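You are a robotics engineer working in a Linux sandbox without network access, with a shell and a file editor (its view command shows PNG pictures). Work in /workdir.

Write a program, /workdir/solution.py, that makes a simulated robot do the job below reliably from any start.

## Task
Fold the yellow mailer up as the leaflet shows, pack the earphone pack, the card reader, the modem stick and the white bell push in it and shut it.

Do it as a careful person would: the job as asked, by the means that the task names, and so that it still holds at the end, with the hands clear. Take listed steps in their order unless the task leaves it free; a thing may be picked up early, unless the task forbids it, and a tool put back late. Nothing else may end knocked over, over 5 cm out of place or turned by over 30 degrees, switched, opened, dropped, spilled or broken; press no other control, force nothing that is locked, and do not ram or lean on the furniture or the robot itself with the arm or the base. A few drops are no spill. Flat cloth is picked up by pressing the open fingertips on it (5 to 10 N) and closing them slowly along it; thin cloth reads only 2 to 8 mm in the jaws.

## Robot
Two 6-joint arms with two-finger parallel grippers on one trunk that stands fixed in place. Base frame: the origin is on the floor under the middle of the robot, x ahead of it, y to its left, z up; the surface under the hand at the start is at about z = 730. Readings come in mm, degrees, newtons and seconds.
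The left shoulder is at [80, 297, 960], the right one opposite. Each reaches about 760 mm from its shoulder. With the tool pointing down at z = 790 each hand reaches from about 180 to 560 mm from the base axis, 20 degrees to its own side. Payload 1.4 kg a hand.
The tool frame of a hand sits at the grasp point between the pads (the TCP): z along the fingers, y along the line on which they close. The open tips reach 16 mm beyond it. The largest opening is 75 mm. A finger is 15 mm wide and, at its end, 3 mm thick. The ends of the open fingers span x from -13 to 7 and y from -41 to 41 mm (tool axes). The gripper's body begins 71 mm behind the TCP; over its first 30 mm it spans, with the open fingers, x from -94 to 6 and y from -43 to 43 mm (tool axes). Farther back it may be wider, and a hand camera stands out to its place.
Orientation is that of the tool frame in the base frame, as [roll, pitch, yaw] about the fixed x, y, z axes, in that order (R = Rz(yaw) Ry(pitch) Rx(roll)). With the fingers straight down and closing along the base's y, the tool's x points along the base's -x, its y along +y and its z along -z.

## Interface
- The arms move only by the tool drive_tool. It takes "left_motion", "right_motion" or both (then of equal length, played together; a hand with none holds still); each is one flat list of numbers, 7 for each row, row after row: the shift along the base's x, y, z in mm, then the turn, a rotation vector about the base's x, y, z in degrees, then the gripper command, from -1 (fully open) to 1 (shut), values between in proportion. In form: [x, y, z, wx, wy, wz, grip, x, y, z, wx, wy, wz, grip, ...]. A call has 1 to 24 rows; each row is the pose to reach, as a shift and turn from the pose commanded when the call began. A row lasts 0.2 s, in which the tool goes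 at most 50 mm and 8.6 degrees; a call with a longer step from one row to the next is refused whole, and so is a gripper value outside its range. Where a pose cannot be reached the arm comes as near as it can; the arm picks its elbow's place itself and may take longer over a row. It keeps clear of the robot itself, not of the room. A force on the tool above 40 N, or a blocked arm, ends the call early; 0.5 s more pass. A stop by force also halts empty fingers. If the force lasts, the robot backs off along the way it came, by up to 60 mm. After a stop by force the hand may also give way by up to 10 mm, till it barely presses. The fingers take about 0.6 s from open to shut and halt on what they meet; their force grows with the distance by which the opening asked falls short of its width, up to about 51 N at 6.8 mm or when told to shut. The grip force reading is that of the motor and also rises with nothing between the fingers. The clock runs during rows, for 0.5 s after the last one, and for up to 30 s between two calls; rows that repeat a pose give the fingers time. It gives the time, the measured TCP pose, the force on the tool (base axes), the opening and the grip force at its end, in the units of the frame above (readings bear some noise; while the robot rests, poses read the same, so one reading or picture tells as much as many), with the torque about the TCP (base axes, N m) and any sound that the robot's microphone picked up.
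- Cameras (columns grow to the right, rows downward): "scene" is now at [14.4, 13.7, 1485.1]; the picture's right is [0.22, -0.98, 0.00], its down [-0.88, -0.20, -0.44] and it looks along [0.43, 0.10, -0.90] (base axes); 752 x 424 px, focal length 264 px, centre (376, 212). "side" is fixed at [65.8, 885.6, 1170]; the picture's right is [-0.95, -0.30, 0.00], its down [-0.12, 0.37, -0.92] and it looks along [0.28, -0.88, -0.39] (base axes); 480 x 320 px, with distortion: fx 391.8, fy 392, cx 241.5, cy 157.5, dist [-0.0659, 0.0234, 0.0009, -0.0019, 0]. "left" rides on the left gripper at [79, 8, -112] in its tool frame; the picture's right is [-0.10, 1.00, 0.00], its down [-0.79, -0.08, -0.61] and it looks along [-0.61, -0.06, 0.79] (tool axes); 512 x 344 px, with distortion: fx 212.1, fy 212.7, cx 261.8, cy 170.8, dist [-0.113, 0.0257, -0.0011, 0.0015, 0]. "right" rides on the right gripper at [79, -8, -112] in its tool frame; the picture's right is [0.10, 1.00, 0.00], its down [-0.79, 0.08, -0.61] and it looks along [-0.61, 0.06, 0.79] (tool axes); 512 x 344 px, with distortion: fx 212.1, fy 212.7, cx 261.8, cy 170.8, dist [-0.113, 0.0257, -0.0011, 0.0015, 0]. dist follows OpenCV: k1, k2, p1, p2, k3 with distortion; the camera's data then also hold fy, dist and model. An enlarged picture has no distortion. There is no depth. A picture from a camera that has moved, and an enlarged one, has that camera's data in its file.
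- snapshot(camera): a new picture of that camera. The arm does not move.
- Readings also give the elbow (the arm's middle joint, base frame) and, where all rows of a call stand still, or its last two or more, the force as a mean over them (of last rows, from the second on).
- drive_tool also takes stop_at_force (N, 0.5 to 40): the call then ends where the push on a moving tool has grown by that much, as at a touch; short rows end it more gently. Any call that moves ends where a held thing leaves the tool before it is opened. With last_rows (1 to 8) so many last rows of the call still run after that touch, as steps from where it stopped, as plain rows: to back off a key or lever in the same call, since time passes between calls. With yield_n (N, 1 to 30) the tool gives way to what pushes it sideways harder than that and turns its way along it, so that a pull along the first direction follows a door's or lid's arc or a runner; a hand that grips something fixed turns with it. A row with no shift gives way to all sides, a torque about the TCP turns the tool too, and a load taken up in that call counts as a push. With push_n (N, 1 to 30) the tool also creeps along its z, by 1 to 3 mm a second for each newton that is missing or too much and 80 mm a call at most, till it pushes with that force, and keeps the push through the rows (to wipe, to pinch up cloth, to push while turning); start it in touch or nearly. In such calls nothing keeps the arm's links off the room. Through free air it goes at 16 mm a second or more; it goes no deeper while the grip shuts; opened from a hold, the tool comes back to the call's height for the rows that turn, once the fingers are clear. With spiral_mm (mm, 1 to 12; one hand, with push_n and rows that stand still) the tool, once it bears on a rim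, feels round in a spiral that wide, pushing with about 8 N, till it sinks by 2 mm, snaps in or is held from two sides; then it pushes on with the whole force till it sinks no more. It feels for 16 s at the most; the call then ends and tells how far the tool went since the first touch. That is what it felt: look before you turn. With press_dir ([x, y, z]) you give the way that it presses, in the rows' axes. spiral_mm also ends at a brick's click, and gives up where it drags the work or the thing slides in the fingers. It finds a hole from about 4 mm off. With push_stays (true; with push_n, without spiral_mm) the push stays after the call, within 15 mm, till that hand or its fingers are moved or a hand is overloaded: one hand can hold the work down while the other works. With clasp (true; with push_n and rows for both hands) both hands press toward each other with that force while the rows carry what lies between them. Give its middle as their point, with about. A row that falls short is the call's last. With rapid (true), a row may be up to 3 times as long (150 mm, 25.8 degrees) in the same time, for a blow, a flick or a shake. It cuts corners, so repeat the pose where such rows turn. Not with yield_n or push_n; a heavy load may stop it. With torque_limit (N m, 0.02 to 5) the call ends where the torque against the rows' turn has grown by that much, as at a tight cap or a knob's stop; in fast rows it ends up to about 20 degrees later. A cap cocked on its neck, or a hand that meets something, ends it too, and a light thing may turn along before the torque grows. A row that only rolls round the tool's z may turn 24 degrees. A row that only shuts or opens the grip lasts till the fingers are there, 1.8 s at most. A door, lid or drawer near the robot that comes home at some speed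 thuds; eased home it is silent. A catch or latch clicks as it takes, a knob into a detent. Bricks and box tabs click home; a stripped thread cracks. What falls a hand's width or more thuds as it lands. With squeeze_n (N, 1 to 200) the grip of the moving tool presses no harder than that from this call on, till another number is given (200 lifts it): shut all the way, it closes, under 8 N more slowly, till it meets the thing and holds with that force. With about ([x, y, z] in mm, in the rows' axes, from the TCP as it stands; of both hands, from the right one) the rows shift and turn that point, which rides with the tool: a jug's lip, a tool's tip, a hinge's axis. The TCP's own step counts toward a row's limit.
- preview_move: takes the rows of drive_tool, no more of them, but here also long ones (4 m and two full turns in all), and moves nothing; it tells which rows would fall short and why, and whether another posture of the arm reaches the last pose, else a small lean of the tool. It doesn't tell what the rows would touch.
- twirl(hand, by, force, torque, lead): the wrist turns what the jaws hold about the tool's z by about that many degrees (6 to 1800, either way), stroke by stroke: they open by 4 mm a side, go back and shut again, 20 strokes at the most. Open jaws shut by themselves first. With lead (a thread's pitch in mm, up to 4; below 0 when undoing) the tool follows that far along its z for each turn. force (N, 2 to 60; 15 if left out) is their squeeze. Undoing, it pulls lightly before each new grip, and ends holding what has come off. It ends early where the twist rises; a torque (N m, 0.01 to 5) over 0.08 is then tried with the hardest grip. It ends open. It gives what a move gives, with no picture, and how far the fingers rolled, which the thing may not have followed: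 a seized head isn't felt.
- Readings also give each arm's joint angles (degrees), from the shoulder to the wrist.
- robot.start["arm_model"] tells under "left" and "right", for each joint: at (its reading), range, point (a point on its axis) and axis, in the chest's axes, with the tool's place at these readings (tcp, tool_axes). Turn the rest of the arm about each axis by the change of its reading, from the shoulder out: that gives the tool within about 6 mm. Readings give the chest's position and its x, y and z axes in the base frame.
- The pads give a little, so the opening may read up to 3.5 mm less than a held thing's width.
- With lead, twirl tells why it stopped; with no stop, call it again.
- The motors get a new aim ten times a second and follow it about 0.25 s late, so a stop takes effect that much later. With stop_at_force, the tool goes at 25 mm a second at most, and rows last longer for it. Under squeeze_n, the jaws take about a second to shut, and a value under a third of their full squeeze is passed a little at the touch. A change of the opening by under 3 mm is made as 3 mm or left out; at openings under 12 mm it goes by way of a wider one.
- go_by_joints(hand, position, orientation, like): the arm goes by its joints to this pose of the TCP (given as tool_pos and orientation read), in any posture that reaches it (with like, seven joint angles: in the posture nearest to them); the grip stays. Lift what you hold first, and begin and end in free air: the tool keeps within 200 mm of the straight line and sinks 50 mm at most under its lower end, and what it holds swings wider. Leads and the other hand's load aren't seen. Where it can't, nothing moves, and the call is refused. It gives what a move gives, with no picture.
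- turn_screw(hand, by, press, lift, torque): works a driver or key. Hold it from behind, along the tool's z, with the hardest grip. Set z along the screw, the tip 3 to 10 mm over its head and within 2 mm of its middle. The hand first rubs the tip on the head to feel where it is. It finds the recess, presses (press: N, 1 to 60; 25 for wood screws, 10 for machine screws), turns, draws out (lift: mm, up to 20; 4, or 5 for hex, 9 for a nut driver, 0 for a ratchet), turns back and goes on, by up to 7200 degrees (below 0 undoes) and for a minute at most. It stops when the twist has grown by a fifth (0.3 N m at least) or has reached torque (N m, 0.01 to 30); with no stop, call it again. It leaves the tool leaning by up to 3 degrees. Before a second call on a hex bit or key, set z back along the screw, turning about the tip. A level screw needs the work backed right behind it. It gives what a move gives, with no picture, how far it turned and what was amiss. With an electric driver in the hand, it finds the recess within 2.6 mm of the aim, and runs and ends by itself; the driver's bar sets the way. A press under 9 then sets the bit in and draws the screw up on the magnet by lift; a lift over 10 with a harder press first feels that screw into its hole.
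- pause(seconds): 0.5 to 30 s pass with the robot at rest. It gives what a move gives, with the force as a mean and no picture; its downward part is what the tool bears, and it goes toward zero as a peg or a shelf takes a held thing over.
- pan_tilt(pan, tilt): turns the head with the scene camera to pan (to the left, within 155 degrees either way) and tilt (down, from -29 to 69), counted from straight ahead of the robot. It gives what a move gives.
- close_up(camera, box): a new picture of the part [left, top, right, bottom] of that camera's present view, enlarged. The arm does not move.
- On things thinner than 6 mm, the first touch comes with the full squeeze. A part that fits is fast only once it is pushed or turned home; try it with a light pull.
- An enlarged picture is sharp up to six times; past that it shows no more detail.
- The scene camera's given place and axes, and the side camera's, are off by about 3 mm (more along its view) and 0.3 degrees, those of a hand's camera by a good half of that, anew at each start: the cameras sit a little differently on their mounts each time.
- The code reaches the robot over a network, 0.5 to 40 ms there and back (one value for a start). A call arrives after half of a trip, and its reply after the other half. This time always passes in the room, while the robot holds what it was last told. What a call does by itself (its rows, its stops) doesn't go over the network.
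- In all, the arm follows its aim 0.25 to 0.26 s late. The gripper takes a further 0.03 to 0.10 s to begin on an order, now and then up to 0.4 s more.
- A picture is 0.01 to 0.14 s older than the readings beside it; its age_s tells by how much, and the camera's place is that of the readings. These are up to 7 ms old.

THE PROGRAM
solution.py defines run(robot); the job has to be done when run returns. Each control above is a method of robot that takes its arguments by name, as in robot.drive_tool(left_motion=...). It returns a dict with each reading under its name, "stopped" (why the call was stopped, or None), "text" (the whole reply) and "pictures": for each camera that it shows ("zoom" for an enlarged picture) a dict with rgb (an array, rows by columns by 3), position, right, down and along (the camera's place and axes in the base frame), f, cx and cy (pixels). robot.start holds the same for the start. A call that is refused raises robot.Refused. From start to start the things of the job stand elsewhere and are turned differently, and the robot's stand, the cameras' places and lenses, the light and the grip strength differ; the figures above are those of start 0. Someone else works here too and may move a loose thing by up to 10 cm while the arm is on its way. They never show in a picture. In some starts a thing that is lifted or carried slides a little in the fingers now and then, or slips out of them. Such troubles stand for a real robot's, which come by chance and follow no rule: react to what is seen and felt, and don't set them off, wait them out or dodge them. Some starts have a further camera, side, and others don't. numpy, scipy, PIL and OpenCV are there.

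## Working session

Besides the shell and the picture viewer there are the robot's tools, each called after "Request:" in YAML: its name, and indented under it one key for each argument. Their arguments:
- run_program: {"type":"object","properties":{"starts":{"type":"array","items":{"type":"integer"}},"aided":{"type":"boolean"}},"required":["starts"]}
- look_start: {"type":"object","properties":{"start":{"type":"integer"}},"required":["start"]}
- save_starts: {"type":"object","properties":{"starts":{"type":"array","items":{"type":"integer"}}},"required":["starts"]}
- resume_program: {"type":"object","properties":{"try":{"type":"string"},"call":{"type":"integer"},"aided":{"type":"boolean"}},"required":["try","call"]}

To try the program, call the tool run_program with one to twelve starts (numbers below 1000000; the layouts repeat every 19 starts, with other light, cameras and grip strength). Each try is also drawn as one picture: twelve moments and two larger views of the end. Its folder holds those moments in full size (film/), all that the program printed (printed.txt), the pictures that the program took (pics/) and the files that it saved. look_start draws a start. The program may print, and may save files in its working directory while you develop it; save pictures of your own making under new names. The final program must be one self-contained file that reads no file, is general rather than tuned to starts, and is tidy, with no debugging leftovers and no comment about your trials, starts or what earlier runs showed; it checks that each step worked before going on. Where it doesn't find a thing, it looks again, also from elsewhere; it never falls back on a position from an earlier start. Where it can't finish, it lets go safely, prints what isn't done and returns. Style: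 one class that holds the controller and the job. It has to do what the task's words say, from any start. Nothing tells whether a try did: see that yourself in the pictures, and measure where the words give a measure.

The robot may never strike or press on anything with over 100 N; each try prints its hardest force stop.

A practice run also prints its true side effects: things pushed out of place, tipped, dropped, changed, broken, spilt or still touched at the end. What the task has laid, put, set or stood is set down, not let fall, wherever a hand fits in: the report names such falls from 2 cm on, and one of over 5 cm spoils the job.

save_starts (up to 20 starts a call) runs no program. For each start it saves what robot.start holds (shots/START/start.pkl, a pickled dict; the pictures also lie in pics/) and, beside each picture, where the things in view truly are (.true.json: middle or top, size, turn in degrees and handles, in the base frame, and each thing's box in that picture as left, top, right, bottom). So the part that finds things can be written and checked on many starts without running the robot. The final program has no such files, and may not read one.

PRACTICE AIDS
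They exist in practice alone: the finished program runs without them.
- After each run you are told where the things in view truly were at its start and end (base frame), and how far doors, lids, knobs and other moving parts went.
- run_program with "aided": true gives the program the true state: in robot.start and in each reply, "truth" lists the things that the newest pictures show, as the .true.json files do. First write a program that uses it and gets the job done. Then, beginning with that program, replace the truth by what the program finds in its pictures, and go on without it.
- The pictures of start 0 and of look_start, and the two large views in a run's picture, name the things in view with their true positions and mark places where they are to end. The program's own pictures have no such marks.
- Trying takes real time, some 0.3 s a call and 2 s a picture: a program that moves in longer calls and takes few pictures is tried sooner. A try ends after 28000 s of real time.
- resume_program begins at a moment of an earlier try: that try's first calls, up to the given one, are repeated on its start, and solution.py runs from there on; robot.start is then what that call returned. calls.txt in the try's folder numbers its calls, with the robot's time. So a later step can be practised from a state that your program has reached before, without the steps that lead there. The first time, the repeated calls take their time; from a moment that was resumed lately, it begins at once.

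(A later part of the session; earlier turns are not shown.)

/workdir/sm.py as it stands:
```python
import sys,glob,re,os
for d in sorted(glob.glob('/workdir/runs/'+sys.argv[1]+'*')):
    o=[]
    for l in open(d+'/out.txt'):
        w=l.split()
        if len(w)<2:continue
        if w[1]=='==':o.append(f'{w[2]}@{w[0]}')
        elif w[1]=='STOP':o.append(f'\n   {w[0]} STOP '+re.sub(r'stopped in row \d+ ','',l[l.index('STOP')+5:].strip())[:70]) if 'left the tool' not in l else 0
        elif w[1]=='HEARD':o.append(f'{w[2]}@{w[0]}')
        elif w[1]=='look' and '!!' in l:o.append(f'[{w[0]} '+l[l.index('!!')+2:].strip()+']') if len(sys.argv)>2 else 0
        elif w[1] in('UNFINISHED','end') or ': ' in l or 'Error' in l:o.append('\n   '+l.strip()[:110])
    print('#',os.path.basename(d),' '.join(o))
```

Request:
run_program:
  starts: [21,22,27,28,29,35,36,37,39,49]
  aided: true

```text
start 21: the program ran to its end; ended at 676 s after 446 calls; force stops 0; side effects: none; picture: runs/069_start21/film.png
truly, at the start (base frame, mm): yellow mailer middle [393.0, -27.0, 731.0], turned -77.0 degrees; earphone pack middle [358.0, -360.0, 738.0], turned 102.0 degrees; yellow mailer inside top [397.0, -26.0, 733.0], turned -77.0 degrees; card reader middle [565.0, -293.0, 738.0], turned -111.0 degrees; modem stick middle [506.0, 327.0, 738.0], turned 56.0 degrees; white bell push middle [399.0, 404.0, 739.0], turned 138.0 degrees; yellow mailer left outer wall middle [364.0, 100.0, 731.0], turned to 0.0 degrees (shut 90.0, open 0.0); yellow mailer left wall top middle [356.0, 134.0, 731.0], turned to 0.0 degrees (shut 90.0, open 0.0); yellow mailer left front ear middle [276.0, 72.0, 731.0], turned to -0.0 degrees (shut 90.0, open 0.0); yellow mailer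 left inner wall middle [348.0, 167.0, 731.0], turned to 0.0 degrees (shut 90.0, open 0.0); yellow mailer right front ear middle [331.0, -167.0, 731.0], turned to -0.0 degrees (shut 90.0, open 0.0); yellow mailer left back ear middle [455.0, 113.0, 731.0], turned to 0.0 degrees (shut 90.0, open 0.0); yellow mailer right outer wall middle [422.0, -154.0, 731.0], turned to 0.0 degrees (shut 90.0, open 0.0); yellow mailer right wall top middle [429.0, -188.0, 731.0], turned to 0.0 degrees (shut 90.0, open 0.0); yellow mailer right inner wall middle [437.0, -221.0, 731.0], turned to 0.0 degrees (shut 90.0, open 0.0); yellow mailer front wall middle [302.0, -48.0, 731.0], turned to 0.0 degrees (shut 90.0, open 0.0)
truly, at the end (base frame, mm): yellow mailer middle [411.0, 5.0, 731.0], turned -90.0 degrees; earphone pack middle [405.0, -34.0, 741.0], turned -91.0 degrees; yellow mailer inside top [415.0, 5.0, 733.0], turned -90.0 degrees; card reader middle [404.0, 42.0, 741.0], turned -90.0 degrees; modem stick middle [451.0, 45.0, 741.0], turned -91.0 degrees; white bell push middle [451.0, -46.0, 742.0], turned 90.0 degrees; yellow mailer left wall top middle [411.0, 100.0, 795.0], turned to 89.2 degrees (shut 90.0, open 0.0); yellow mailer left front ear middle [377.0, 101.0, 762.0], turned to 89.5 degrees (shut 90.0, open 0.0); yellow mailer right wall top middle [410.0, -90.0, 795.0], turned to 89.1 degrees (shut 90.0, open 0.0); yellow mailer right front ear middle [376.0, -90.0, 762.0], turned to 89.5 degrees (shut 90.0, open 0.0); yellow mailer left outer wall middle [411.0, 104.0, 763.0], turned to 89.6 degrees (shut 90.0, open 0.0); yellow mailer right outer wall middle [410.0, -93.0, 763.0], turned to 89.6 degrees (shut 90.0, open 0.0); yellow mailer left inner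 wall middle [411.0, 97.0, 764.0], turned to 90.1 degrees (shut 90.0, open 0.0); yellow mailer right inner wall middle [410.0, -86.0, 764.0], turned to 90.3 degrees (shut 90.0, open 0.0); yellow mailer left lid wing middle [412.0, 88.0, 769.0], turned to 99.1 degrees (shut 90.0, open 0.0); yellow mailer right lid wing middle [410.0, -79.0, 769.0], turned to 98.1 degrees (shut 90.0, open 0.0)
truly, parts that move: yellow mailer left outer wall turns from 90 (shut) to 0 (open) degrees: 0 at the start, 0 to 90.6 on the way, 89.6 at the end; yellow mailer left wall top turns from 90 (shut) to 0 (open) degrees: 0 at the start, -0.2 to 90.8 on the way, 89.2 at the end; yellow mailer left front ear turns from 90 (shut) to 0 (open) degrees: -0 at the start, -6.3 to 157.9 on the way, 89.5 at the end; yellow mailer left inner wall turns from 90 (shut) to 0 (open) degrees: 0 at the start, 0 to 109.2 on the way, 90.1 at the end; yellow mailer right front ear turns from 90 (shut) to 0 (open) degrees: -0 at the start, -6.3 to 159.8 on the way, 89.5 at the end; yellow mailer left back ear turns from 90 (shut) to 0 (open) degrees: 0 at the start, -1.2 to 150.2 on the way, 89.6 at the end; yellow mailer right outer wall turns from 90 (shut) to 0 (open) degrees: 0 at the start, 0 to 90.5 on the way, 89.6 at the end; yellow mailer right wall top turns from 90 (shut) to 0 (open) degrees: 0 at the start, -0.2 to 91.4 on the way, 89.1 at the end

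start 22: the program ran to its end; ended at 792 s after 531 calls; force stops 0; side effects: none; picture: runs/069_start22/film.png
truly, at the start (base frame, mm): yellow mailer middle [341.0, 69.0, 731.0], turned -76.0 degrees; earphone pack middle [355.0, -269.0, 738.0], turned 170.0 degrees; yellow mailer inside top [345.0, 70.0, 733.0], turned -76.0 degrees; card reader middle [558.0, -220.0, 738.0], turned 94.0 degrees; modem stick middle [464.0, 338.0, 738.0], turned 138.0 degrees; white bell push middle [566.0, 408.0, 739.0], turned -34.0 degrees; yellow mailer right front ear middle [282.0, -72.0, 731.0], turned to -0.0 degrees (shut 90.0, open 0.0); yellow mailer right outer wall middle [373.0, -57.0, 731.0], turned to 0.0 degrees (shut 90.0, open 0.0); yellow mailer right wall top middle [381.0, -91.0, 731.0], turned to 0.0 degrees (shut 90.0, open 0.0); yellow mailer right inner wall middle [390.0, -124.0, 731.0], turned to 0.0 degrees (shut 90.0, open 0.0); yellow mailer left outer wall middle [309.0, 195.0, 731.0], turned to 0.0 degrees (shut 90.0, open 0.0); yellow mailer left back ear middle [399.0, 210.0, 731.0], turned to 0.0 degrees (shut 90.0, open 0.0); yellow mailer left wall top middle [300.0, 229.0, 731.0], turned to 0.0 degrees (shut 90.0, open 0.0); yellow mailer left inner wall middle [292.0, 262.0, 731.0], turned to 0.0 degrees (shut 90.0, open 0.0); yellow mailer right back ear middle [460.0, -27.0, 731.0], turned to 0.0 degrees (shut 90.0, open 0.0); yellow mailer front wall middle [251.0, 46.0, 731.0], turned to 0.0 degrees (shut 90.0, open 0.0)
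truly, at the end (base frame, mm): yellow mailer middle [382.0, -37.0, 731.0], turned -86.0 degrees; earphone pack middle [378.0, -78.0, 741.0], turned -87.0 degrees; yellow mailer inside top [386.0, -37.0, 733.0], turned -86.0 degrees; card reader middle [378.0, 4.0, 741.0], turned 91.0 degrees; modem stick middle [418.0, 16.0, 741.0], turned 98.0 degrees; white bell push middle [426.0, -76.0, 742.0], turned -86.0 degrees; yellow mailer right wall top middle [389.0, -132.0, 795.0], turned to 90.4 degrees (shut 90.0, open 0.0); yellow mailer right front ear middle [355.0, -134.0, 762.0], turned to 89.5 degrees (shut 90.0, open 0.0); yellow mailer right outer wall middle [389.0, -135.0, 763.0], turned to 89.6 degrees (shut 90.0, open 0.0); yellow mailer right inner wall middle [389.0, -128.0, 763.0], turned to 88.9 degrees (shut 90.0, open 0.0); yellow mailer right lid wing middle [389.0, -124.0, 769.0], turned to 89.1 degrees (shut 90.0, open 0.0); yellow mailer right back ear middle [422.0, -129.0, 761.0], turned to 89.6 degrees (shut 90.0, open 0.0); yellow mailer left wall top middle [375.0, 58.0, 795.0], turned to 89.0 degrees (shut 90.0, open 0.0); yellow mailer left outer wall middle [375.0, 61.0, 763.0], turned to 89.6 degrees (shut 90.0, open 0.0); yellow mailer left front ear middle [341.0, 56.0, 762.0], turned to 89.5 degrees (shut 90.0, open 0.0); yellow mailer left inner wall middle [375.0, 54.0, 764.0], turned to 90.4 degrees (shut 90.0, open 0.0)
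truly, parts that move: yellow mailer right front ear turns from 90 (shut) to 0 (open) degrees: -0 at the start, -6.3 to 160.2 on the way, 89.5 at the end; yellow mailer right outer wall turns from 90 (shut) to 0 (open) degrees: 0 at the start, -0.1 to 90.5 on the way, 89.6 at the end; yellow mailer right wall top turns from 90 (shut) to 0 (open) degrees: 0 at the start, -0.2 to 90.4 on the way, 90.4 at the end; yellow mailer right inner wall turns from 90 (shut) to 0 (open) degrees: 0 at the start, 0 to 110.7 on the way, 88.9 at the end; yellow mailer left outer wall turns from 90 (shut) to 0 (open) degrees: 0 at the start, -0.3 to 91 on the way, 89.6 at the end; yellow mailer left back ear turns from 90 (shut) to 0 (open) degrees: 0 at the start, -1.1 to 150.4 on the way, 89.6 at the end; yellow mailer left wall top turns from 90 (shut) to 0 (open) degrees: 0 at the start, -0.2 to 90.8 on the way, 89 at the end; yellow mailer left inner wall turns from 90 (shut) to 0 (open) degrees: 0 at the start, 0 to 109.8 on the way, 90.4 at the end

start 27: the program ran to its end; ended at 821 s after 541 calls; force stops 0; side effects: none; picture: runs/069_start27/film.png
truly, at the start (base frame, mm): yellow mailer middle [277.0, 9.0, 731.0], turned -113.0 degrees; earphone pack middle [411.0, -306.0, 738.0], turned -142.0 degrees; yellow mailer inside top [280.0, 8.0, 733.0], turned -113.0 degrees; card reader middle [295.0, -327.0, 738.0], turned -126.0 degrees; modem stick middle [587.0, 292.0, 738.0], turned 151.0 degrees; white bell push middle [393.0, 301.0, 739.0], turned 152.0 degrees; yellow mailer right lid wing middle [404.0, -165.0, 731.0], turned to 0.0 degrees (shut 90.0, open 0.0); yellow mailer right back ear middle [313.0, -139.0, 731.0], turned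 to 0.0 degrees (shut 90.0, open 0.0); yellow mailer lid middle [446.0, -63.0, 731.0], turned to -0.0 degrees (shut 90.0, open 0.0); yellow mailer back wall middle [362.0, -28.0, 731.0], turned to -0.0 degrees (shut 90.0, open 0.0); yellow mailer right outer wall middle [226.0, -110.0, 731.0], turned to 0.0 degrees (shut 90.0, open 0.0); yellow mailer right wall top middle [212.0, -142.0, 731.0], turned to 0.0 degrees (shut 90.0, open 0.0); yellow mailer right inner wall middle [198.0, -174.0, 731.0], turned to 0.0 degrees (shut 90.0, open 0.0); yellow mailer tuck flap middle [527.0, -98.0, 731.0], turned to -0.0 degrees (shut 90.0, open 0.0); yellow mailer left lid wing middle [491.0, 38.0, 731.0], turned to 0.0 degrees (shut 90.0, open 0.0); yellow mailer left back ear middle [409.0, 86.0, 731.0], turned to 0.0 degrees (shut 90.0, open 0.0)
truly, at the end (base frame, mm): yellow mailer middle [414.0, -5.0, 731.0], turned -90.0 degrees; earphone pack middle [408.0, -48.0, 741.0], turned -91.0 degrees; yellow mailer inside top [418.0, -5.0, 733.0], turned -90.0 degrees; card reader middle [406.0, 30.0, 741.0], turned -90.0 degrees; modem stick middle [455.0, 42.0, 741.0], turned 95.0 degrees; white bell push middle [458.0, -46.0, 742.0], turned 90.0 degrees; yellow mailer right wall top middle [414.0, -100.0, 795.0], turned to 89.2 degrees (shut 90.0, open 0.0); yellow mailer left wall top middle [414.0, 90.0, 795.0], turned to 89.1 degrees (shut 90.0, open 0.0); yellow mailer right outer wall middle [414.0, -103.0, 763.0], turned to 89.6 degrees (shut 90.0, open 0.0); yellow mailer left front ear middle [379.0, 90.0, 762.0], turned to 89.5 degrees (shut 90.0, open 0.0); yellow mailer right inner wall middle [414.0, -96.0, 764.0], turned to 90.2 degrees (shut 90.0, open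 0.0); yellow mailer left outer wall middle [414.0, 94.0, 763.0], turned to 89.6 degrees (shut 90.0, open 0.0); yellow mailer right lid wing middle [414.0, -90.0, 769.0], turned to 95.1 degrees (shut 90.0, open 0.0); yellow mailer left inner wall middle [414.0, 86.0, 764.0], turned to 90.3 degrees (shut 90.0, open 0.0); yellow mailer left lid wing middle [414.0, 81.0, 769.0], turned to 91.8 degrees (shut 90.0, open 0.0); yellow mailer right back ear middle [447.0, -100.0, 761.0], turned to 89.6 degrees (shut 90.0, open 0.0)
truly, parts that move: yellow mailer right lid wing turns from 90 (shut) to 0 (open) degrees: 0 at the start, 0 to 161 on the way, 95.1 at the end; yellow mailer right back ear turns from 90 (shut) to 0 (open) degrees: 0 at the start, -3.3 to 158.4 on the way, 89.6 at the end; yellow mailer lid turns from 90 (shut) to 0 (open) degrees: -0 at the start, -3.9 to 91 on the way, 91 at the end; yellow mailer back wall turns from 90 (shut) to 0 (open) degrees: -0 at the start, -0 to 91.2 on the way, 91.2 at the end; yellow mailer right outer wall turns from 90 (shut) to 0 (open) degrees: 0 at the start, -0.1 to 90.5 on the way, 89.6 at the end; yellow mailer right wall top turns from 90 (shut) to 0 (open) degrees: 0 at the start, -0.8 to 90.6 on the way, 89.2 at the end; yellow mailer right inner wall turns from 90 (shut) to 0 (open) degrees: 0 at the start, -0.6 to 110.2 on the way, 90.2 at the end; yellow mailer tuck flap turns from 90 (shut) to 0 (open) degrees: -0 at the start, -1.3 to 121.4 on the way, 88.6 at the end

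start 28: the program ran to its end; ended at 874 s after 595 calls; force stops 0; side effects: none; picture: runs/069_start28/film.png
truly, at the start (base frame, mm): yellow mailer middle [321.0, 44.0, 731.0], turned -105.0 degrees; earphone pack middle [381.0, -282.0, 738.0], turned -31.0 degrees; yellow mailer inside top [325.0, 43.0, 733.0], turned -105.0 degrees; card reader middle [554.0, -252.0, 738.0], turned 88.0 degrees; modem stick middle [501.0, 260.0, 738.0], turned -19.0 degrees; white bell push middle [260.0, 365.0, 739.0], turned 4.0 degrees; yellow mailer left outer wall middle [355.0, 169.0, 731.0], turned to 0.0 degrees (shut 90.0, open 0.0); yellow mailer left wall top middle [364.0, 203.0, 731.0], turned to 0.0 degrees (shut 90.0, open 0.0); yellow mailer right wall top middle [278.0, -115.0, 731.0], turned to 0.0 degrees (shut 90.0, open 0.0); yellow mailer right outer wall middle [287.0, -81.0, 731.0], turned to 0.0 degrees (shut 90.0, open 0.0); yellow mailer left inner wall middle [373.0, 236.0, 731.0], turned to 0.0 degrees (shut 90.0, open 0.0); yellow mailer right inner wall middle [269.0, -148.0, 731.0], turned to 0.0 degrees (shut 90.0, open 0.0); yellow mailer right back ear middle [377.0, -98.0, 731.0], turned to 0.0 degrees (shut 90.0, open 0.0); yellow mailer left front ear middle [265.0, 186.0, 731.0], turned to -0.0 degrees (shut 90.0, open 0.0); yellow mailer left back ear middle [442.0, 138.0, 731.0], turned to 0.0 degrees (shut 90.0, open 0.0); yellow mailer right front ear middle [200.0, -50.0, 731.0], turned to -0.0 degrees (shut 90.0, open 0.0)
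truly, at the end (base frame, mm): yellow mailer middle [375.0, -44.0, 731.0], turned -84.0 degrees; earphone pack middle [375.0, -87.0, 741.0], turned 96.0 degrees; yellow mailer inside top [379.0, -43.0, 733.0], turned -84.0 degrees; card reader middle [368.0, -4.0, 741.0], turned 94.0 degrees; modem stick middle [415.0, 8.0, 741.0], turned -82.0 degrees; white bell push middle [422.0, -86.0, 742.0], turned -89.0 degrees; yellow mailer right wall top middle [386.0, -138.0, 794.0], turned to 92.8 degrees (shut 90.0, open 0.0); yellow mailer right front ear middle [352.0, -142.0, 762.0], turned to 89.5 degrees (shut 90.0, open 0.0); yellow mailer right outer wall middle [386.0, -141.0, 763.0], turned to 89.6 degrees (shut 90.0, open 0.0); yellow mailer right inner wall middle [386.0, -134.0, 763.0], turned to 86.6 degrees (shut 90.0, open 0.0); yellow mailer right lid wing middle [385.0, -128.0, 769.0], turned to 95.4 degrees (shut 90.0, open 0.0); yellow mailer right back ear middle [419.0, -134.0, 761.0], turned to 89.6 degrees (shut 90.0, open 0.0); yellow mailer left wall top middle [365.0, 51.0, 795.0], turned to 88.9 degrees (shut 90.0, open 0.0); yellow mailer front wall middle [314.0, -50.0, 763.0], turned to 89.2 degrees (shut 90.0, open 0.0); yellow mailer tuck flap middle [317.0, -50.0, 762.0], turned to 88.6 degrees (shut 90.0, open 0.0); yellow mailer left outer wall middle [364.0, 54.0, 763.0], turned to 89.6 degrees (shut 90.0, open 0.0)
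truly, parts that move: yellow mailer left outer wall turns from 90 (shut) to 0 (open) degrees: 0 at the start, 0 to 90.5 on the way, 89.6 at the end; yellow mailer left wall top turns from 90 (shut) to 0 (open) degrees: 0 at the start, -0.2 to 90.5 on the way, 88.9 at the end; yellow mailer right wall top turns from 90 (shut) to 0 (open) degrees: 0 at the start, -0.2 to 92.8 on the way, 92.8 at the end; yellow mailer right outer wall turns from 90 (shut) to 0 (open) degrees: 0 at the start, 0 to 90.5 on the way, 89.6 at the end; yellow mailer left inner wall turns from 90 (shut) to 0 (open) degrees: 0 at the start, 0 to 111.3 on the way, 90.4 at the end; yellow mailer right inner wall turns from 90 (shut) to 0 (open) degrees: 0 at the start, 0 to 99.4 on the way, 86.6 at the end; yellow mailer right back ear turns from 90 (shut) to 0 (open) degrees: 0 at the start, -1.4 to 154.8 on the way, 89.6 at the end; yellow mailer left front ear turns from 90 (shut) to 0 (open) degrees: -0 at the start, -5.1 to 158.5 on the way, 89.5 at the end

start 29: the program ran to its end; ended at 761 s after 511 calls; force stops 0; side effects: none; picture: runs/069_start29/film.png
truly, at the start (base frame, mm): yellow mailer middle [386.0, -26.0, 731.0], turned -85.0 degrees; earphone pack middle [257.0, -233.0, 738.0], turned 135.0 degrees; yellow mailer inside top [390.0, -26.0, 733.0], turned -85.0 degrees; card reader middle [569.0, -214.0, 738.0], turned -40.0 degrees; modem stick middle [561.0, 332.0, 738.0], turned 136.0 degrees; white bell push middle [293.0, 274.0, 739.0], turned 153.0 degrees; yellow mailer right outer wall middle [397.0, -156.0, 731.0], turned to 0.0 degrees (shut 90.0, open 0.0); yellow mailer right wall top middle [401.0, -191.0, 731.0], turned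 to 0.0 degrees (shut 90.0, open 0.0); yellow mailer right front ear middle [305.0, -156.0, 731.0], turned to -0.0 degrees (shut 90.0, open 0.0); yellow mailer right inner wall middle [404.0, -225.0, 731.0], turned to 0.0 degrees (shut 90.0, open 0.0); yellow mailer right back ear middle [488.0, -140.0, 731.0], turned to 0.0 degrees (shut 90.0, open 0.0); yellow mailer front wall middle [294.0, -34.0, 731.0], turned to 0.0 degrees (shut 90.0, open 0.0); yellow mailer left front ear middle [284.0, 88.0, 731.0], turned to -0.0 degrees (shut 90.0, open 0.0); yellow mailer left outer wall middle [375.0, 103.0, 731.0], turned to 0.0 degrees (shut 90.0, open 0.0); yellow mailer left wall top middle [372.0, 138.0, 731.0], turned to 0.0 degrees (shut 90.0, open 0.0); yellow mailer left inner wall middle [369.0, 172.0, 731.0], turned to 0.0 degrees (shut 90.0, open 0.0)
truly, at the end (base frame, mm): yellow mailer middle [422.0, 10.0, 731.0], turned -90.0 degrees; earphone pack middle [415.0, -32.0, 741.0], turned -91.0 degrees; yellow mailer inside top [426.0, 10.0, 733.0], turned -90.0 degrees; card reader middle [415.0, 46.0, 741.0], turned 88.0 degrees; modem stick middle [459.0, 58.0, 741.0], turned 94.0 degrees; white bell push middle [463.0, -30.0, 742.0], turned 91.0 degrees; yellow mailer left wall top middle [422.0, 106.0, 795.0], turned to 88.6 degrees (shut 90.0, open 0.0); yellow mailer left front ear middle [388.0, 106.0, 762.0], turned to 89.5 degrees (shut 90.0, open 0.0); yellow mailer left outer wall middle [422.0, 109.0, 763.0], turned to 89.6 degrees (shut 90.0, open 0.0); yellow mailer left inner wall middle [422.0, 102.0, 764.0], turned to 90.8 degrees (shut 90.0, open 0.0); yellow mailer right wall top middle [422.0, -85.0, 794.0], turned to 91.0 degrees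 (shut 90.0, open 0.0); yellow mailer left lid wing middle [422.0, 94.0, 769.0], turned to 97.9 degrees (shut 90.0, open 0.0); yellow mailer right front ear middle [387.0, -85.0, 762.0], turned to 89.5 degrees (shut 90.0, open 0.0); yellow mailer left back ear middle [456.0, 105.0, 761.0], turned to 89.6 degrees (shut 90.0, open 0.0); yellow mailer right outer wall middle [422.0, -88.0, 763.0], turned to 89.6 degrees (shut 90.0, open 0.0); yellow mailer right inner wall middle [422.0, -81.0, 763.0], turned to 88.3 degrees (shut 90.0, open 0.0)
truly, parts that move: yellow mailer right outer wall turns from 90 (shut) to 0 (open) degrees: 0 at the start, 0 to 90.5 on the way, 89.6 at the end; yellow mailer right wall top turns from 90 (shut) to 0 (open) degrees: 0 at the start, -0.2 to 92.4 on the way, 91 at the end; yellow mailer right front ear turns from 90 (shut) to 0 (open) degrees: -0 at the start, -3.5 to 160.6 on the way, 89.5 at the end; yellow mailer right inner wall turns from 90 (shut) to 0 (open) degrees: 0 at the start, 0 to 100.4 on the way, 88.3 at the end; yellow mailer right back ear turns from 90 (shut) to 0 (open) degrees: 0 at the start, -1.5 to 155.9 on the way, 89.5 at the end; yellow mailer front wall turns from 90 (shut) to 0 (open) degrees: 0 at the start, 0 to 136.3 on the way, 89.2 at the end; yellow mailer left front ear turns from 90 (shut) to 0 (open) degrees: -0 at the start, -3.5 to 157.3 on the way, 89.5 at the end; yellow mailer left outer wall turns from 90 (shut) to 0 (open) degrees: 0 at the start, -0.1 to 90.5 on the way, 89.6 at the end

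start 35: the program ran to its end; ended at 486 s after 312 calls; force stops 1, the hardest at 40 N; side effects: none; picture: runs/069_start35/film.png
truly, at the start (base frame, mm): yellow mailer middle [379.0, 16.0, 731.0], turned -122.0 degrees; earphone pack middle [562.0, -299.0, 738.0], turned -24.0 degrees; yellow mailer inside top [382.0, 14.0, 733.0], turned -122.0 degrees; card reader middle [449.0, -277.0, 738.0], turned -105.0 degrees; modem stick middle [435.0, 344.0, 738.0], turned -156.0 degrees; white bell push middle [458.0, 445.0, 739.0], turned 154.0 degrees; yellow mailer front wall middle [300.0, 65.0, 731.0], turned to 0.0 degrees (shut 90.0, open 0.0); yellow mailer left front ear middle [365.0, 169.0, 731.0], turned to -0.0 degrees (shut 90.0, open 0.0); yellow mailer left outer wall middle [447.0, 127.0, 731.0], turned to 0.0 degrees (shut 90.0, open 0.0); yellow mailer left wall top middle [465.0, 157.0, 731.0], turned to 0.0 degrees (shut 90.0, open 0.0); yellow mailer right front ear middle [236.0, -39.0, 731.0], turned to -0.0 degrees (shut 90.0, open 0.0); yellow mailer left inner wall middle [483.0, 186.0, 731.0], turned to 0.0 degrees (shut 90.0, open 0.0); yellow mailer left back ear middle [521.0, 72.0, 731.0], turned to 0.0 degrees (shut 90.0, open 0.0); yellow mailer back wall middle [458.0, -33.0, 731.0], turned to -0.0 degrees (shut 90.0, open 0.0); yellow mailer right outer wall middle [310.0, -94.0, 731.0], turned to 0.0 degrees (shut 90.0, open 0.0); yellow mailer right wall top middle [292.0, -124.0, 731.0], turned to 0.0 degrees (shut 90.0, open 0.0)
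truly, at the end (base frame, mm): yellow mailer middle [380.0, 3.0, 731.0], turned -90.0 degrees; earphone pack middle [562.0, -299.0, 738.0], turned -24.0 degrees; yellow mailer inside top [384.0, 3.0, 733.0], turned -90.0 degrees; card reader middle [475.0, -399.0, 738.0], turned -90.0 degrees; modem stick middle [435.0, 344.0, 738.0], turned -156.0 degrees; white bell push middle [458.0, 445.0, 739.0], turned 154.0 degrees; yellow mailer left wall top middle [381.0, 140.0, 785.0], turned to 39.1 degrees (shut 90.0, open 0.0); yellow mailer right wall top middle [378.0, -135.0, 783.0], turned to 45.2 degrees (shut 90.0, open 0.0); yellow mailer left inner wall middle [381.0, 112.0, 800.0], turned to 65.9 degrees (shut 90.0, open 0.0); yellow mailer right inner wall middle [379.0, -106.0, 797.0], turned to 65.0 degrees (shut 90.0, open 0.0); yellow mailer left outer wall middle [381.0, 121.0, 756.0], turned to 51.9 degrees (shut 90.0, open 0.0); yellow mailer right outer wall middle [379.0, -116.0, 756.0], turned to 50.0 degrees (shut 90.0, open 0.0); yellow mailer left front ear middle [342.0, 98.0, 765.0], turned to 91.2 degrees (shut 90.0, open 0.0); yellow mailer right front ear middle [340.0, -92.0, 765.0], turned to 88.4 degrees (shut 90.0, open 0.0); yellow mailer left lid wing middle [478.0, 113.0, 850.0], turned to 1.3 degrees (shut 90.0, open 0.0); yellow mailer right lid wing middle [476.0, -108.0, 850.0], turned to 1.3 degrees (shut 90.0, open 0.0)
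truly, parts that move: yellow mailer front wall turns from 90 (shut) to 0 (open) degrees: 0 at the start, 0 to 138.1 on the way, 82 at the end; yellow mailer left front ear turns from 90 (shut) to 0 (open) degrees: -0 at the start, -6.9 to 158.8 on the way, 91.2 at the end; yellow mailer left outer wall turns from 90 (shut) to 0 (open) degrees: 0 at the start, -0.3 to 90.6 on the way, 51.9 at the end; yellow mailer left wall top turns from 90 (shut) to 0 (open) degrees: 0 at the start, -0.2 to 85.6 on the way, 39.1 at the end; yellow mailer right front ear turns from 90 (shut) to 0 (open) degrees: -0 at the start, -6.9 to 161.2 on the way, 88.4 at the end; yellow mailer left inner wall turns from 90 (shut) to 0 (open) degrees: 0 at the start, 0 to 111.5 on the way, 65.9 at the end; yellow mailer left back ear turns from 90 (shut) to 0 (open) degrees: 0 at the start, -0.8 to 150.4 on the way, 84.3 at the end; yellow mailer back wall turns from 90 (shut) to 0 (open) degrees: -0 at the start, -0 to 86.6 on the way, 72.8 at the end

start 36: the program ran to its end; ended at 733 s after 495 calls; force stops 0; side effects: none; picture: runs/069_start36/film.png
truly, at the start (base frame, mm): yellow mailer middle [308.0, -35.0, 731.0], turned -90.0 degrees; earphone pack middle [434.0, -368.0, 738.0], turned 27.0 degrees; yellow mailer inside top [312.0, -35.0, 733.0], turned -90.0 degrees; card reader middle [516.0, -239.0, 738.0], turned 56.0 degrees; modem stick middle [305.0, 356.0, 738.0], turned -66.0 degrees; white bell push middle [408.0, 220.0, 739.0], turned 103.0 degrees; yellow mailer left front ear middle [217.0, 88.0, 731.0], turned to -0.0 degrees (shut 90.0, open 0.0); yellow mailer front wall middle [215.0, -35.0, 731.0], turned to 0.0 degrees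 (shut 90.0, open 0.0); yellow mailer left outer wall middle [309.0, 95.0, 731.0], turned to 0.0 degrees (shut 90.0, open 0.0); yellow mailer right front ear middle [216.0, -157.0, 731.0], turned to -0.0 degrees (shut 90.0, open 0.0); yellow mailer left wall top middle [309.0, 129.0, 731.0], turned to 0.0 degrees (shut 90.0, open 0.0); yellow mailer right outer wall middle [307.0, -165.0, 731.0], turned to 0.0 degrees (shut 90.0, open 0.0); yellow mailer left inner wall middle [309.0, 164.0, 731.0], turned to 0.0 degrees (shut 90.0, open 0.0); yellow mailer right wall top middle [307.0, -200.0, 731.0], turned to 0.0 degrees (shut 90.0, open 0.0); yellow mailer left back ear middle [400.0, 86.0, 731.0], turned to 0.0 degrees (shut 90.0, open 0.0); yellow mailer right inner wall middle [307.0, -235.0, 731.0], turned to 0.0 degrees (shut 90.0, open 0.0)
truly, at the end (base frame, mm): yellow mailer middle [422.0, 2.0, 731.0], turned -90.0 degrees; earphone pack middle [416.0, -49.0, 741.0], turned 88.0 degrees; yellow mailer inside top [426.0, 3.0, 733.0], turned -90.0 degrees; card reader middle [415.0, 38.0, 741.0], turned 90.0 degrees; modem stick middle [460.0, 40.0, 741.0], turned -90.0 degrees; white bell push middle [462.0, -43.0, 742.0], turned 92.0 degrees; yellow mailer left wall top middle [422.0, 98.0, 795.0], turned to 89.8 degrees (shut 90.0, open 0.0); yellow mailer left front ear middle [387.0, 97.0, 762.0], turned to 89.5 degrees (shut 90.0, open 0.0); yellow mailer right wall top middle [423.0, -93.0, 795.0], turned to 88.9 degrees (shut 90.0, open 0.0); yellow mailer left outer wall middle [422.0, 101.0, 763.0], turned to 89.6 degrees (shut 90.0, open 0.0); yellow mailer right front ear middle [388.0, -93.0, 762.0], turned to 89.5 degrees (shut 90.0,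 open 0.0); yellow mailer left inner wall middle [422.0, 94.0, 764.0], turned to 89.6 degrees (shut 90.0, open 0.0); yellow mailer right outer wall middle [423.0, -96.0, 763.0], turned to 89.6 degrees (shut 90.0, open 0.0); yellow mailer left lid wing middle [422.0, 86.0, 769.0], turned to 98.5 degrees (shut 90.0, open 0.0); yellow mailer right inner wall middle [423.0, -89.0, 764.0], turned to 90.5 degrees (shut 90.0, open 0.0); yellow mailer right lid wing middle [423.0, -85.0, 769.0], turned to 89.1 degrees (shut 90.0, open 0.0)
truly, parts that move: yellow mailer left front ear turns from 90 (shut) to 0 (open) degrees: -0 at the start, -7.3 to 159 on the way, 89.5 at the end; yellow mailer front wall turns from 90 (shut) to 0 (open) degrees: 0 at the start, 0 to 138.3 on the way, 89.2 at the end; yellow mailer left outer wall turns from 90 (shut) to 0 (open) degrees: 0 at the start, -0.1 to 90.7 on the way, 89.6 at the end; yellow mailer right front ear turns from 90 (shut) to 0 (open) degrees: -0 at the start, -7.3 to 160.9 on the way, 89.5 at the end; yellow mailer left wall top turns from 90 (shut) to 0 (open) degrees: 0 at the start, -0.2 to 91.6 on the way, 89.8 at the end; yellow mailer right outer wall turns from 90 (shut) to 0 (open) degrees: 0 at the start, 0 to 90.6 on the way, 89.6 at the end; yellow mailer left inner wall turns from 90 (shut) to 0 (open) degrees: 0 at the start, 0 to 110.2 on the way, 89.6 at the end; yellow mailer right wall top turns from 90 (shut) to 0 (open) degrees: 0 at the start, -0.3 to 90.3 on the way, 88.9 at the end

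start 37: the program ran to its end; ended at 807 s after 547 calls; force stops 0; side effects: none; picture: runs/069_start37/film.png
truly, at the start (base frame, mm): yellow mailer middle [261.0, -26.0, 731.0], turned -103.0 degrees; earphone pack middle [531.0, -455.0, 738.0], turned -124.0 degrees; yellow mailer inside top [265.0, -26.0, 733.0], turned -103.0 degrees; card reader middle [540.0, -300.0, 738.0], turned 71.0 degrees; modem stick middle [444.0, 311.0, 738.0], turned 130.0 degrees; white bell push middle [278.0, 375.0, 739.0], turned -13.0 degrees; yellow mailer left outer wall middle [290.0, 101.0, 731.0], turned to 0.0 degrees (shut 90.0, open 0.0); yellow mailer left front ear middle [199.0, 114.0, 731.0], turned to -0.0 degrees (shut 90.0, open 0.0); yellow mailer left wall top middle [298.0, 135.0, 731.0], turned to 0.0 degrees (shut 90.0, open 0.0); yellow mailer left inner wall middle [305.0, 169.0, 731.0], turned to 0.0 degrees (shut 90.0, open 0.0); yellow mailer front wall middle [170.0, -5.0, 731.0], turned to 0.0 degrees (shut 90.0, open 0.0); yellow mailer left back ear middle [378.0, 73.0, 731.0], turned to 0.0 degrees (shut 90.0, open 0.0); yellow mailer back wall middle [352.0, -46.0, 731.0], turned to -0.0 degrees (shut 90.0, open 0.0); yellow mailer right inner wall middle [216.0, -220.0, 731.0], turned to 0.0 degrees (shut 90.0, open 0.0); yellow mailer left lid wing middle [466.0, 40.0, 731.0], turned to 0.0 degrees (shut 90.0, open 0.0); yellow mailer right outer wall middle [232.0, -152.0, 731.0], turned to 0.0 degrees (shut 90.0, open 0.0)
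truly, at the end (base frame, mm): yellow mailer middle [412.0, 11.0, 731.0], turned -89.0 degrees; earphone pack middle [405.0, -32.0, 741.0], turned -91.0 degrees; yellow mailer inside top [416.0, 11.0, 733.0], turned -89.0 degrees; card reader middle [404.0, 38.0, 741.0], turned 90.0 degrees; modem stick middle [449.0, 61.0, 741.0], turned 95.0 degrees; white bell push middle [450.0, -35.0, 742.0], turned -99.0 degrees; yellow mailer left wall top middle [410.0, 106.0, 795.0], turned to 88.7 degrees (shut 90.0, open 0.0); yellow mailer left front ear middle [376.0, 106.0, 762.0], turned to 89.5 degrees (shut 90.0, open 0.0); yellow mailer left outer wall middle [410.0, 110.0, 763.0], turned to 89.6 degrees (shut 90.0, open 0.0); yellow mailer left inner wall middle [410.0, 102.0, 764.0], turned to 90.7 degrees (shut 90.0, open 0.0); yellow mailer right wall top middle [413.0, -84.0, 795.0], turned to 90.1 degrees (shut 90.0, open 0.0); yellow mailer left lid wing middle [411.0, 95.0, 769.0], turned to 98.1 degrees (shut 90.0, open 0.0); yellow mailer left back ear middle [444.0, 107.0, 761.0], turned to 89.6 degrees (shut 90.0, open 0.0); yellow mailer right outer wall middle [413.0, -88.0, 763.0], turned to 89.6 degrees (shut 90.0, open 0.0); yellow mailer right inner wall middle [413.0, -80.0, 763.0], turned to 89.3 degrees (shut 90.0, open 0.0); yellow mailer right lid wing middle [413.0, -73.0, 769.0], turned to 96.4 degrees (shut 90.0, open 0.0)
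truly, parts that move: yellow mailer left outer wall turns from 90 (shut) to 0 (open) degrees: 0 at the start, -0.2 to 90.5 on the way, 89.6 at the end; yellow mailer left front ear turns from 90 (shut) to 0 (open) degrees: -0 at the start, -5 to 157.4 on the way, 89.5 at the end; yellow mailer left wall top turns from 90 (shut) to 0 (open) degrees: 0 at the start, -0.2 to 90.3 on the way, 88.7 at the end; yellow mailer left inner wall turns from 90 (shut) to 0 (open) degrees: 0 at the start, 0 to 110 on the way, 90.7 at the end; yellow mailer front wall turns from 90 (shut) to 0 (open) degrees: 0 at the start, 0 to 137.2 on the way, 89.2 at the end; yellow mailer left back ear turns from 90 (shut) to 0 (open) degrees: 0 at the start, -1.3 to 151.7 on the way, 89.6 at the end; yellow mailer back wall turns from 90 (shut) to 0 (open) degrees: -0 at the start, -0 to 91.2 on the way, 91.2 at the end; yellow mailer right inner wall turns from 90 (shut) to 0 (open) degrees: 0 at the start, -0.2 to 102.9 on the way, 89.3 at the end

start 39: the program ran to its end; ended at 708 s after 480 calls; force stops 0; side effects: none; picture: runs/069_start39/film.png
truly, at the start (base frame, mm): yellow mailer middle [362.0, -62.0, 731.0], turned -83.0 degrees; earphone pack middle [345.0, -421.0, 738.0], turned -170.0 degrees; yellow mailer inside top [366.0, -62.0, 733.0], turned -83.0 degrees; card reader middle [473.0, -358.0, 738.0], turned 61.0 degrees; modem stick middle [595.0, 179.0, 738.0], turned 110.0 degrees; white bell push middle [476.0, 193.0, 739.0], turned -128.0 degrees; yellow mailer right front ear middle [285.0, -195.0, 731.0], turned to -0.0 degrees (shut 90.0, open 0.0); yellow mailer right outer wall middle [377.0, -191.0, 731.0], turned to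 0.0 degrees (shut 90.0, open 0.0); yellow mailer right wall top middle [381.0, -226.0, 731.0], turned to 0.0 degrees (shut 90.0, open 0.0); yellow mailer front wall middle [270.0, -73.0, 731.0], turned to 0.0 degrees (shut 90.0, open 0.0); yellow mailer right inner wall middle [385.0, -260.0, 731.0], turned to 0.0 degrees (shut 90.0, open 0.0); yellow mailer right back ear middle [467.0, -173.0, 731.0], turned to 0.0 degrees (shut 90.0, open 0.0); yellow mailer back wall middle [454.0, -51.0, 731.0], turned to -0.0 degrees (shut 90.0, open 0.0); yellow mailer left inner wall middle [338.0, 135.0, 731.0], turned to 0.0 degrees (shut 90.0, open 0.0); yellow mailer left front ear middle [256.0, 48.0, 731.0], turned to -0.0 degrees (shut 90.0, open 0.0); yellow mailer left outer wall middle [347.0, 67.0, 731.0], turned to 0.0 degrees (shut 90.0, open 0.0)
truly, at the end (base frame, mm): yellow mailer middle [409.0, 5.0, 731.0], turned -91.0 degrees; earphone pack middle [403.0, -36.0, 741.0], turned -91.0 degrees; yellow mailer inside top [413.0, 5.0, 733.0], turned -91.0 degrees; card reader middle [402.0, 43.0, 741.0], turned 90.0 degrees; modem stick middle [449.0, 46.0, 741.0], turned 94.0 degrees; white bell push middle [450.0, -42.0, 742.0], turned 89.0 degrees; yellow mailer left wall top middle [410.0, 100.0, 795.0], turned to 88.3 degrees (shut 90.0, open 0.0); yellow mailer left front ear middle [376.0, 101.0, 762.0], turned to 89.5 degrees (shut 90.0, open 0.0); yellow mailer right wall top middle [408.0, -90.0, 794.0], turned to 90.9 degrees (shut 90.0, open 0.0); yellow mailer right front ear middle [374.0, -90.0, 762.0], turned to 89.5 degrees (shut 90.0, open 0.0); yellow mailer left outer wall middle [410.0, 104.0, 763.0], turned to 89.6 degrees (shut 90.0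, open 0.0); yellow mailer right outer wall middle [408.0, -93.0, 763.0], turned to 89.6 degrees (shut 90.0, open 0.0); yellow mailer left inner wall middle [410.0, 96.0, 764.0], turned to 91.0 degrees (shut 90.0, open 0.0); yellow mailer left lid wing middle [410.0, 89.0, 769.0], turned to 98.2 degrees (shut 90.0, open 0.0); yellow mailer right inner wall middle [408.0, -86.0, 763.0], turned to 88.5 degrees (shut 90.0, open 0.0); yellow mailer right lid wing middle [409.0, -79.0, 769.0], turned to 97.2 degrees (shut 90.0, open 0.0)
truly, parts that move: yellow mailer right front ear turns from 90 (shut) to 0 (open) degrees: -0 at the start, -5.2 to 160.9 on the way, 89.5 at the end; yellow mailer right outer wall turns from 90 (shut) to 0 (open) degrees: 0 at the start, 0 to 90.5 on the way, 89.6 at the end; yellow mailer right wall top turns from 90 (shut) to 0 (open) degrees: 0 at the start, -0.2 to 92.2 on the way, 90.9 at the end; yellow mailer front wall turns from 90 (shut) to 0 (open) degrees: 0 at the start, 0 to 137.3 on the way, 89.2 at the end; yellow mailer right inner wall turns from 90 (shut) to 0 (open) degrees: 0 at the start, 0 to 99.3 on the way, 88.5 at the end; yellow mailer right back ear turns from 90 (shut) to 0 (open) degrees: 0 at the start, -1.7 to 159.6 on the way, 89.5 at the end; yellow mailer back wall turns from 90 (shut) to 0 (open) degrees: -0 at the start, -0 to 91.2 on the way, 91.2 at the end; yellow mailer left inner wall turns from 90 (shut) to 0 (open) degrees: 0 at the start, 0 to 111.1 on the way, 91 at the end

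start 49: the program ran to its end; ended at 745 s after 501 calls; force stops 1, the hardest at 40 N; side effects: none; picture: runs/069_start49/film.png
truly, at the start (base frame, mm): yellow mailer middle [320.0, 154.0, 731.0], turned -102.0 degrees; earphone pack middle [459.0, -227.0, 738.0], turned 88.0 degrees; yellow mailer inside top [324.0, 153.0, 733.0], turned -102.0 degrees; card reader middle [497.0, -76.0, 738.0], turned -167.0 degrees; modem stick middle [529.0, 350.0, 738.0], turned 179.0 degrees; white bell push middle [459.0, 457.0, 739.0], turned -100.0 degrees; yellow mailer left inner wall middle [362.0, 348.0, 731.0], turned to 0.0 degrees (shut 90.0, open 0.0); yellow mailer left wall top middle [355.0, 315.0, 731.0], turned to 0.0 degrees (shut 90.0, open 0.0); yellow mailer left front ear middle [256.0, 293.0, 731.0], turned to -0.0 degrees (shut 90.0, open 0.0); yellow mailer left outer wall middle [347.0, 281.0, 731.0], turned to 0.0 degrees (shut 90.0, open 0.0); yellow mailer left back ear middle [435.0, 254.0, 731.0], turned to 0.0 degrees (shut 90.0, open 0.0); yellow mailer right inner wall middle [279.0, -41.0, 731.0], turned to 0.0 degrees (shut 90.0, open 0.0)
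truly, at the end (base frame, mm): yellow mailer middle [426.0, -1.0, 731.0], turned -91.0 degrees; earphone pack middle [421.0, -49.0, 741.0], turned 90.0 degrees; yellow mailer inside top [430.0, -1.0, 733.0], turned -91.0 degrees; card reader middle [420.0, 31.0, 741.0], turned -90.0 degrees; modem stick middle [463.0, 45.0, 741.0], turned 93.0 degrees; white bell push middle [466.0, -44.0, 742.0], turned 90.0 degrees; yellow mailer right wall top middle [425.0, -96.0, 795.0], turned to 89.5 degrees (shut 90.0, open 0.0); yellow mailer left wall top middle [427.0, 94.0, 795.0], turned to 90.1 degrees (shut 90.0, open 0.0); yellow mailer left front ear middle [392.0, 95.0, 762.0], turned to 89.5 degrees (shut 90.0, open 0.0); yellow mailer right outer wall middle [424.0, -99.0, 763.0], turned to 89.6 degrees (shut 90.0, open 0.0); yellow mailer right inner wall middle [425.0, -92.0, 764.0], turned to 89.8 degrees (shut 90.0, open 0.0); yellow mailer left outer wall middle [427.0, 98.0, 763.0], turned to 89.6 degrees (shut 90.0, open 0.0); yellow mailer right lid wing middle [425.0, -85.0, 769.0], turned to 96.1 degrees (shut 90.0, open 0.0); yellow mailer left inner wall middle [427.0, 91.0, 763.0], turned to 89.2 degrees (shut 90.0, open 0.0); yellow mailer left lid wing middle [427.0, 84.0, 769.0], turned to 94.4 degrees (shut 90.0, open 0.0); yellow mailer right back ear middle [458.0, -96.0, 761.0], turned to 89.6 degrees (shut 90.0, open 0.0)
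truly, parts that move: yellow mailer left inner wall turns from 90 (shut) to 0 (open) degrees: 0 at the start, 0 to 110.1 on the way, 89.2 at the end; yellow mailer left wall top turns from 90 (shut) to 0 (open) degrees: 0 at the start, -0.2 to 91.9 on the way, 90.1 at the end; yellow mailer left front ear turns from 90 (shut) to 0 (open) degrees: -0 at the start, -3.6 to 158.2 on the way, 89.5 at the end; yellow mailer left outer wall turns from 90 (shut) to 0 (open) degrees: 0 at the start, -0.1 to 90.6 on the way, 89.6 at the end; yellow mailer left back ear turns from 90 (shut) to 0 (open) degrees: 0 at the start, -1.3 to 151.2 on the way, 89.6 at the end; yellow mailer right inner wall turns from 90 (shut) to 0 (open) degrees: 0 at the start, 0 to 110.4 on the way, 89.8 at the end; yellow mailer front wall turns from 90 (shut) to 0 (open) degrees: 0 at the start, 0 to 136.4 on the way, 89.2 at the end; yellow mailer back wall turns from 90 (shut) to 0 (open) degrees: -0 at the start, -0 to 91.2 on the way, 91.1 at the end
```

```bash
cd /workdir; python3 sm.py 069 | cut -c1-230; for d in runs/069*; do tail -3 $d/out.txt | head -1 | grep -o ' li=[0-9]*' ; done
```

```text
# 069_start21 s0@31 s1@39 slid@39 started@75 s2@111 s3@179 first@207 second@217 click,@227 click,@236 s4@252 s5@358 wings@406 flap@430 s6@446 
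   446 end t=676 real=1708
# 069_start22 s0@31 s1@86 slid@99 started@137 s2@173 s3@241 first@269 second@279 click,@281 click,@288 s4@306 s5@405 wings@481 
   486 STOP None ['row 10 (row 10: joint 5 at its end (1 is at the shoulder); shor 
   486 folding the tuck flap: a pose was out of reach flap@515 s6@531 
   531 end t=792 real=1983
# 069_start27 s0@31 s1@77 slid@118 
   133 starting the walls: the fingers closed beside the card slid@140 started@180 s2@216 s3@284 first@311 second@321 click,@325 click,@344 s4@360 s5@457 wings@505 flap@525 s6@541 
   541 end t=821 real=1993
# 069_start28 s0@31 s1@102 slid@126 started@163 s2@199 s3@267 first@294 click,@303 second@305 click,@357 s4@375 s5@483 wings@531 
   538 folding the tuck flap: the fingers closed beside the card 
   549 STOP None ['row 10 (row 10: joint 5 at its end (1 is at the shoulder); shor 
   549 folding the tuck flap: a pose was out of reach flap@579 s6@595 
   595 end t=874 real=2171
# 069_start29 s0@31 s1@101 slid@101 
   115 starting the walls: the fingers closed beside the card slid@121 started@157 s2@192 s3@260 first@287 click,@297 second@298 click,@311 s4@326 s5@424 wings@472 flap@492 s6@511 
   511 end t=761 real=1852
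# 069_start35 s0@31 s1@61 slid@61 started@100 s2@136 s3@204 first@231 second@241 
   248 STOP (right hand): the force on the tool passed its limit at 40 N (the re [ 
   248 rolling the side walls: stopped in row 3 (right hand): the force on the tool passed its limit at 40 N (the 
   274 STOP None ['row 3 (row 3: the arm would meet the other arm; short by 8.0 mm 
   274 rolling the side walls: a pose was out of reach 
   289 STOP None ['row 2 (row 2: the arm would meet the other arm; short by 6.0 mm 
   289 rolling the side walls: a pose was out of reach 
   304 STOP None ['row 3 (row 3: the arm would meet the other arm; short by 10.0 m 
   304 rolling the side walls: a pose was out of reach 
   312 UNFINISHED rolling the side walls did not work 
   312 end t=486 real=1166
# 069_start36 s0@31 s1@77 slid@91 started@130 s2@167 s3@235 first@262 second@273 click,@275 click,@282 s4@300 s5@406 wings@454 flap@479 s6@495 
   495 end t=733 real=1794
# 069_start37 s0@31 s1@84 slid@122 started@161 s2@196 s3@265 first@292 click,@303 second@303 click,@315 s4@330 s5@434 wings@509 flap@531 s6@547 
   547 end t=807 real=2039
# 069_start39 s0@31 s1@80 slid@80 started@120 s2@155 s3@223 first@250 click,@259 second@261 click,@272 s4@289 s5@393 wings@441 flap@464 s6@480 
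   480 end t=708 real=1789
# 069_start49 s0@31 s1@82 slid@96 started@133 s2@169 s3@238 first@266 click,@275 second@276 click,@306 
   310 STOP (right hand): the force on the tool passed its limit at 40 N (the re [ 
   310 rolling the side walls: stopped in row 3 (right hand): the force on the tool passed its limit at 40 N (the s4@318 s5@417 wings@465 flap@485 s6@501 
   501 end t=745 real=1849
```

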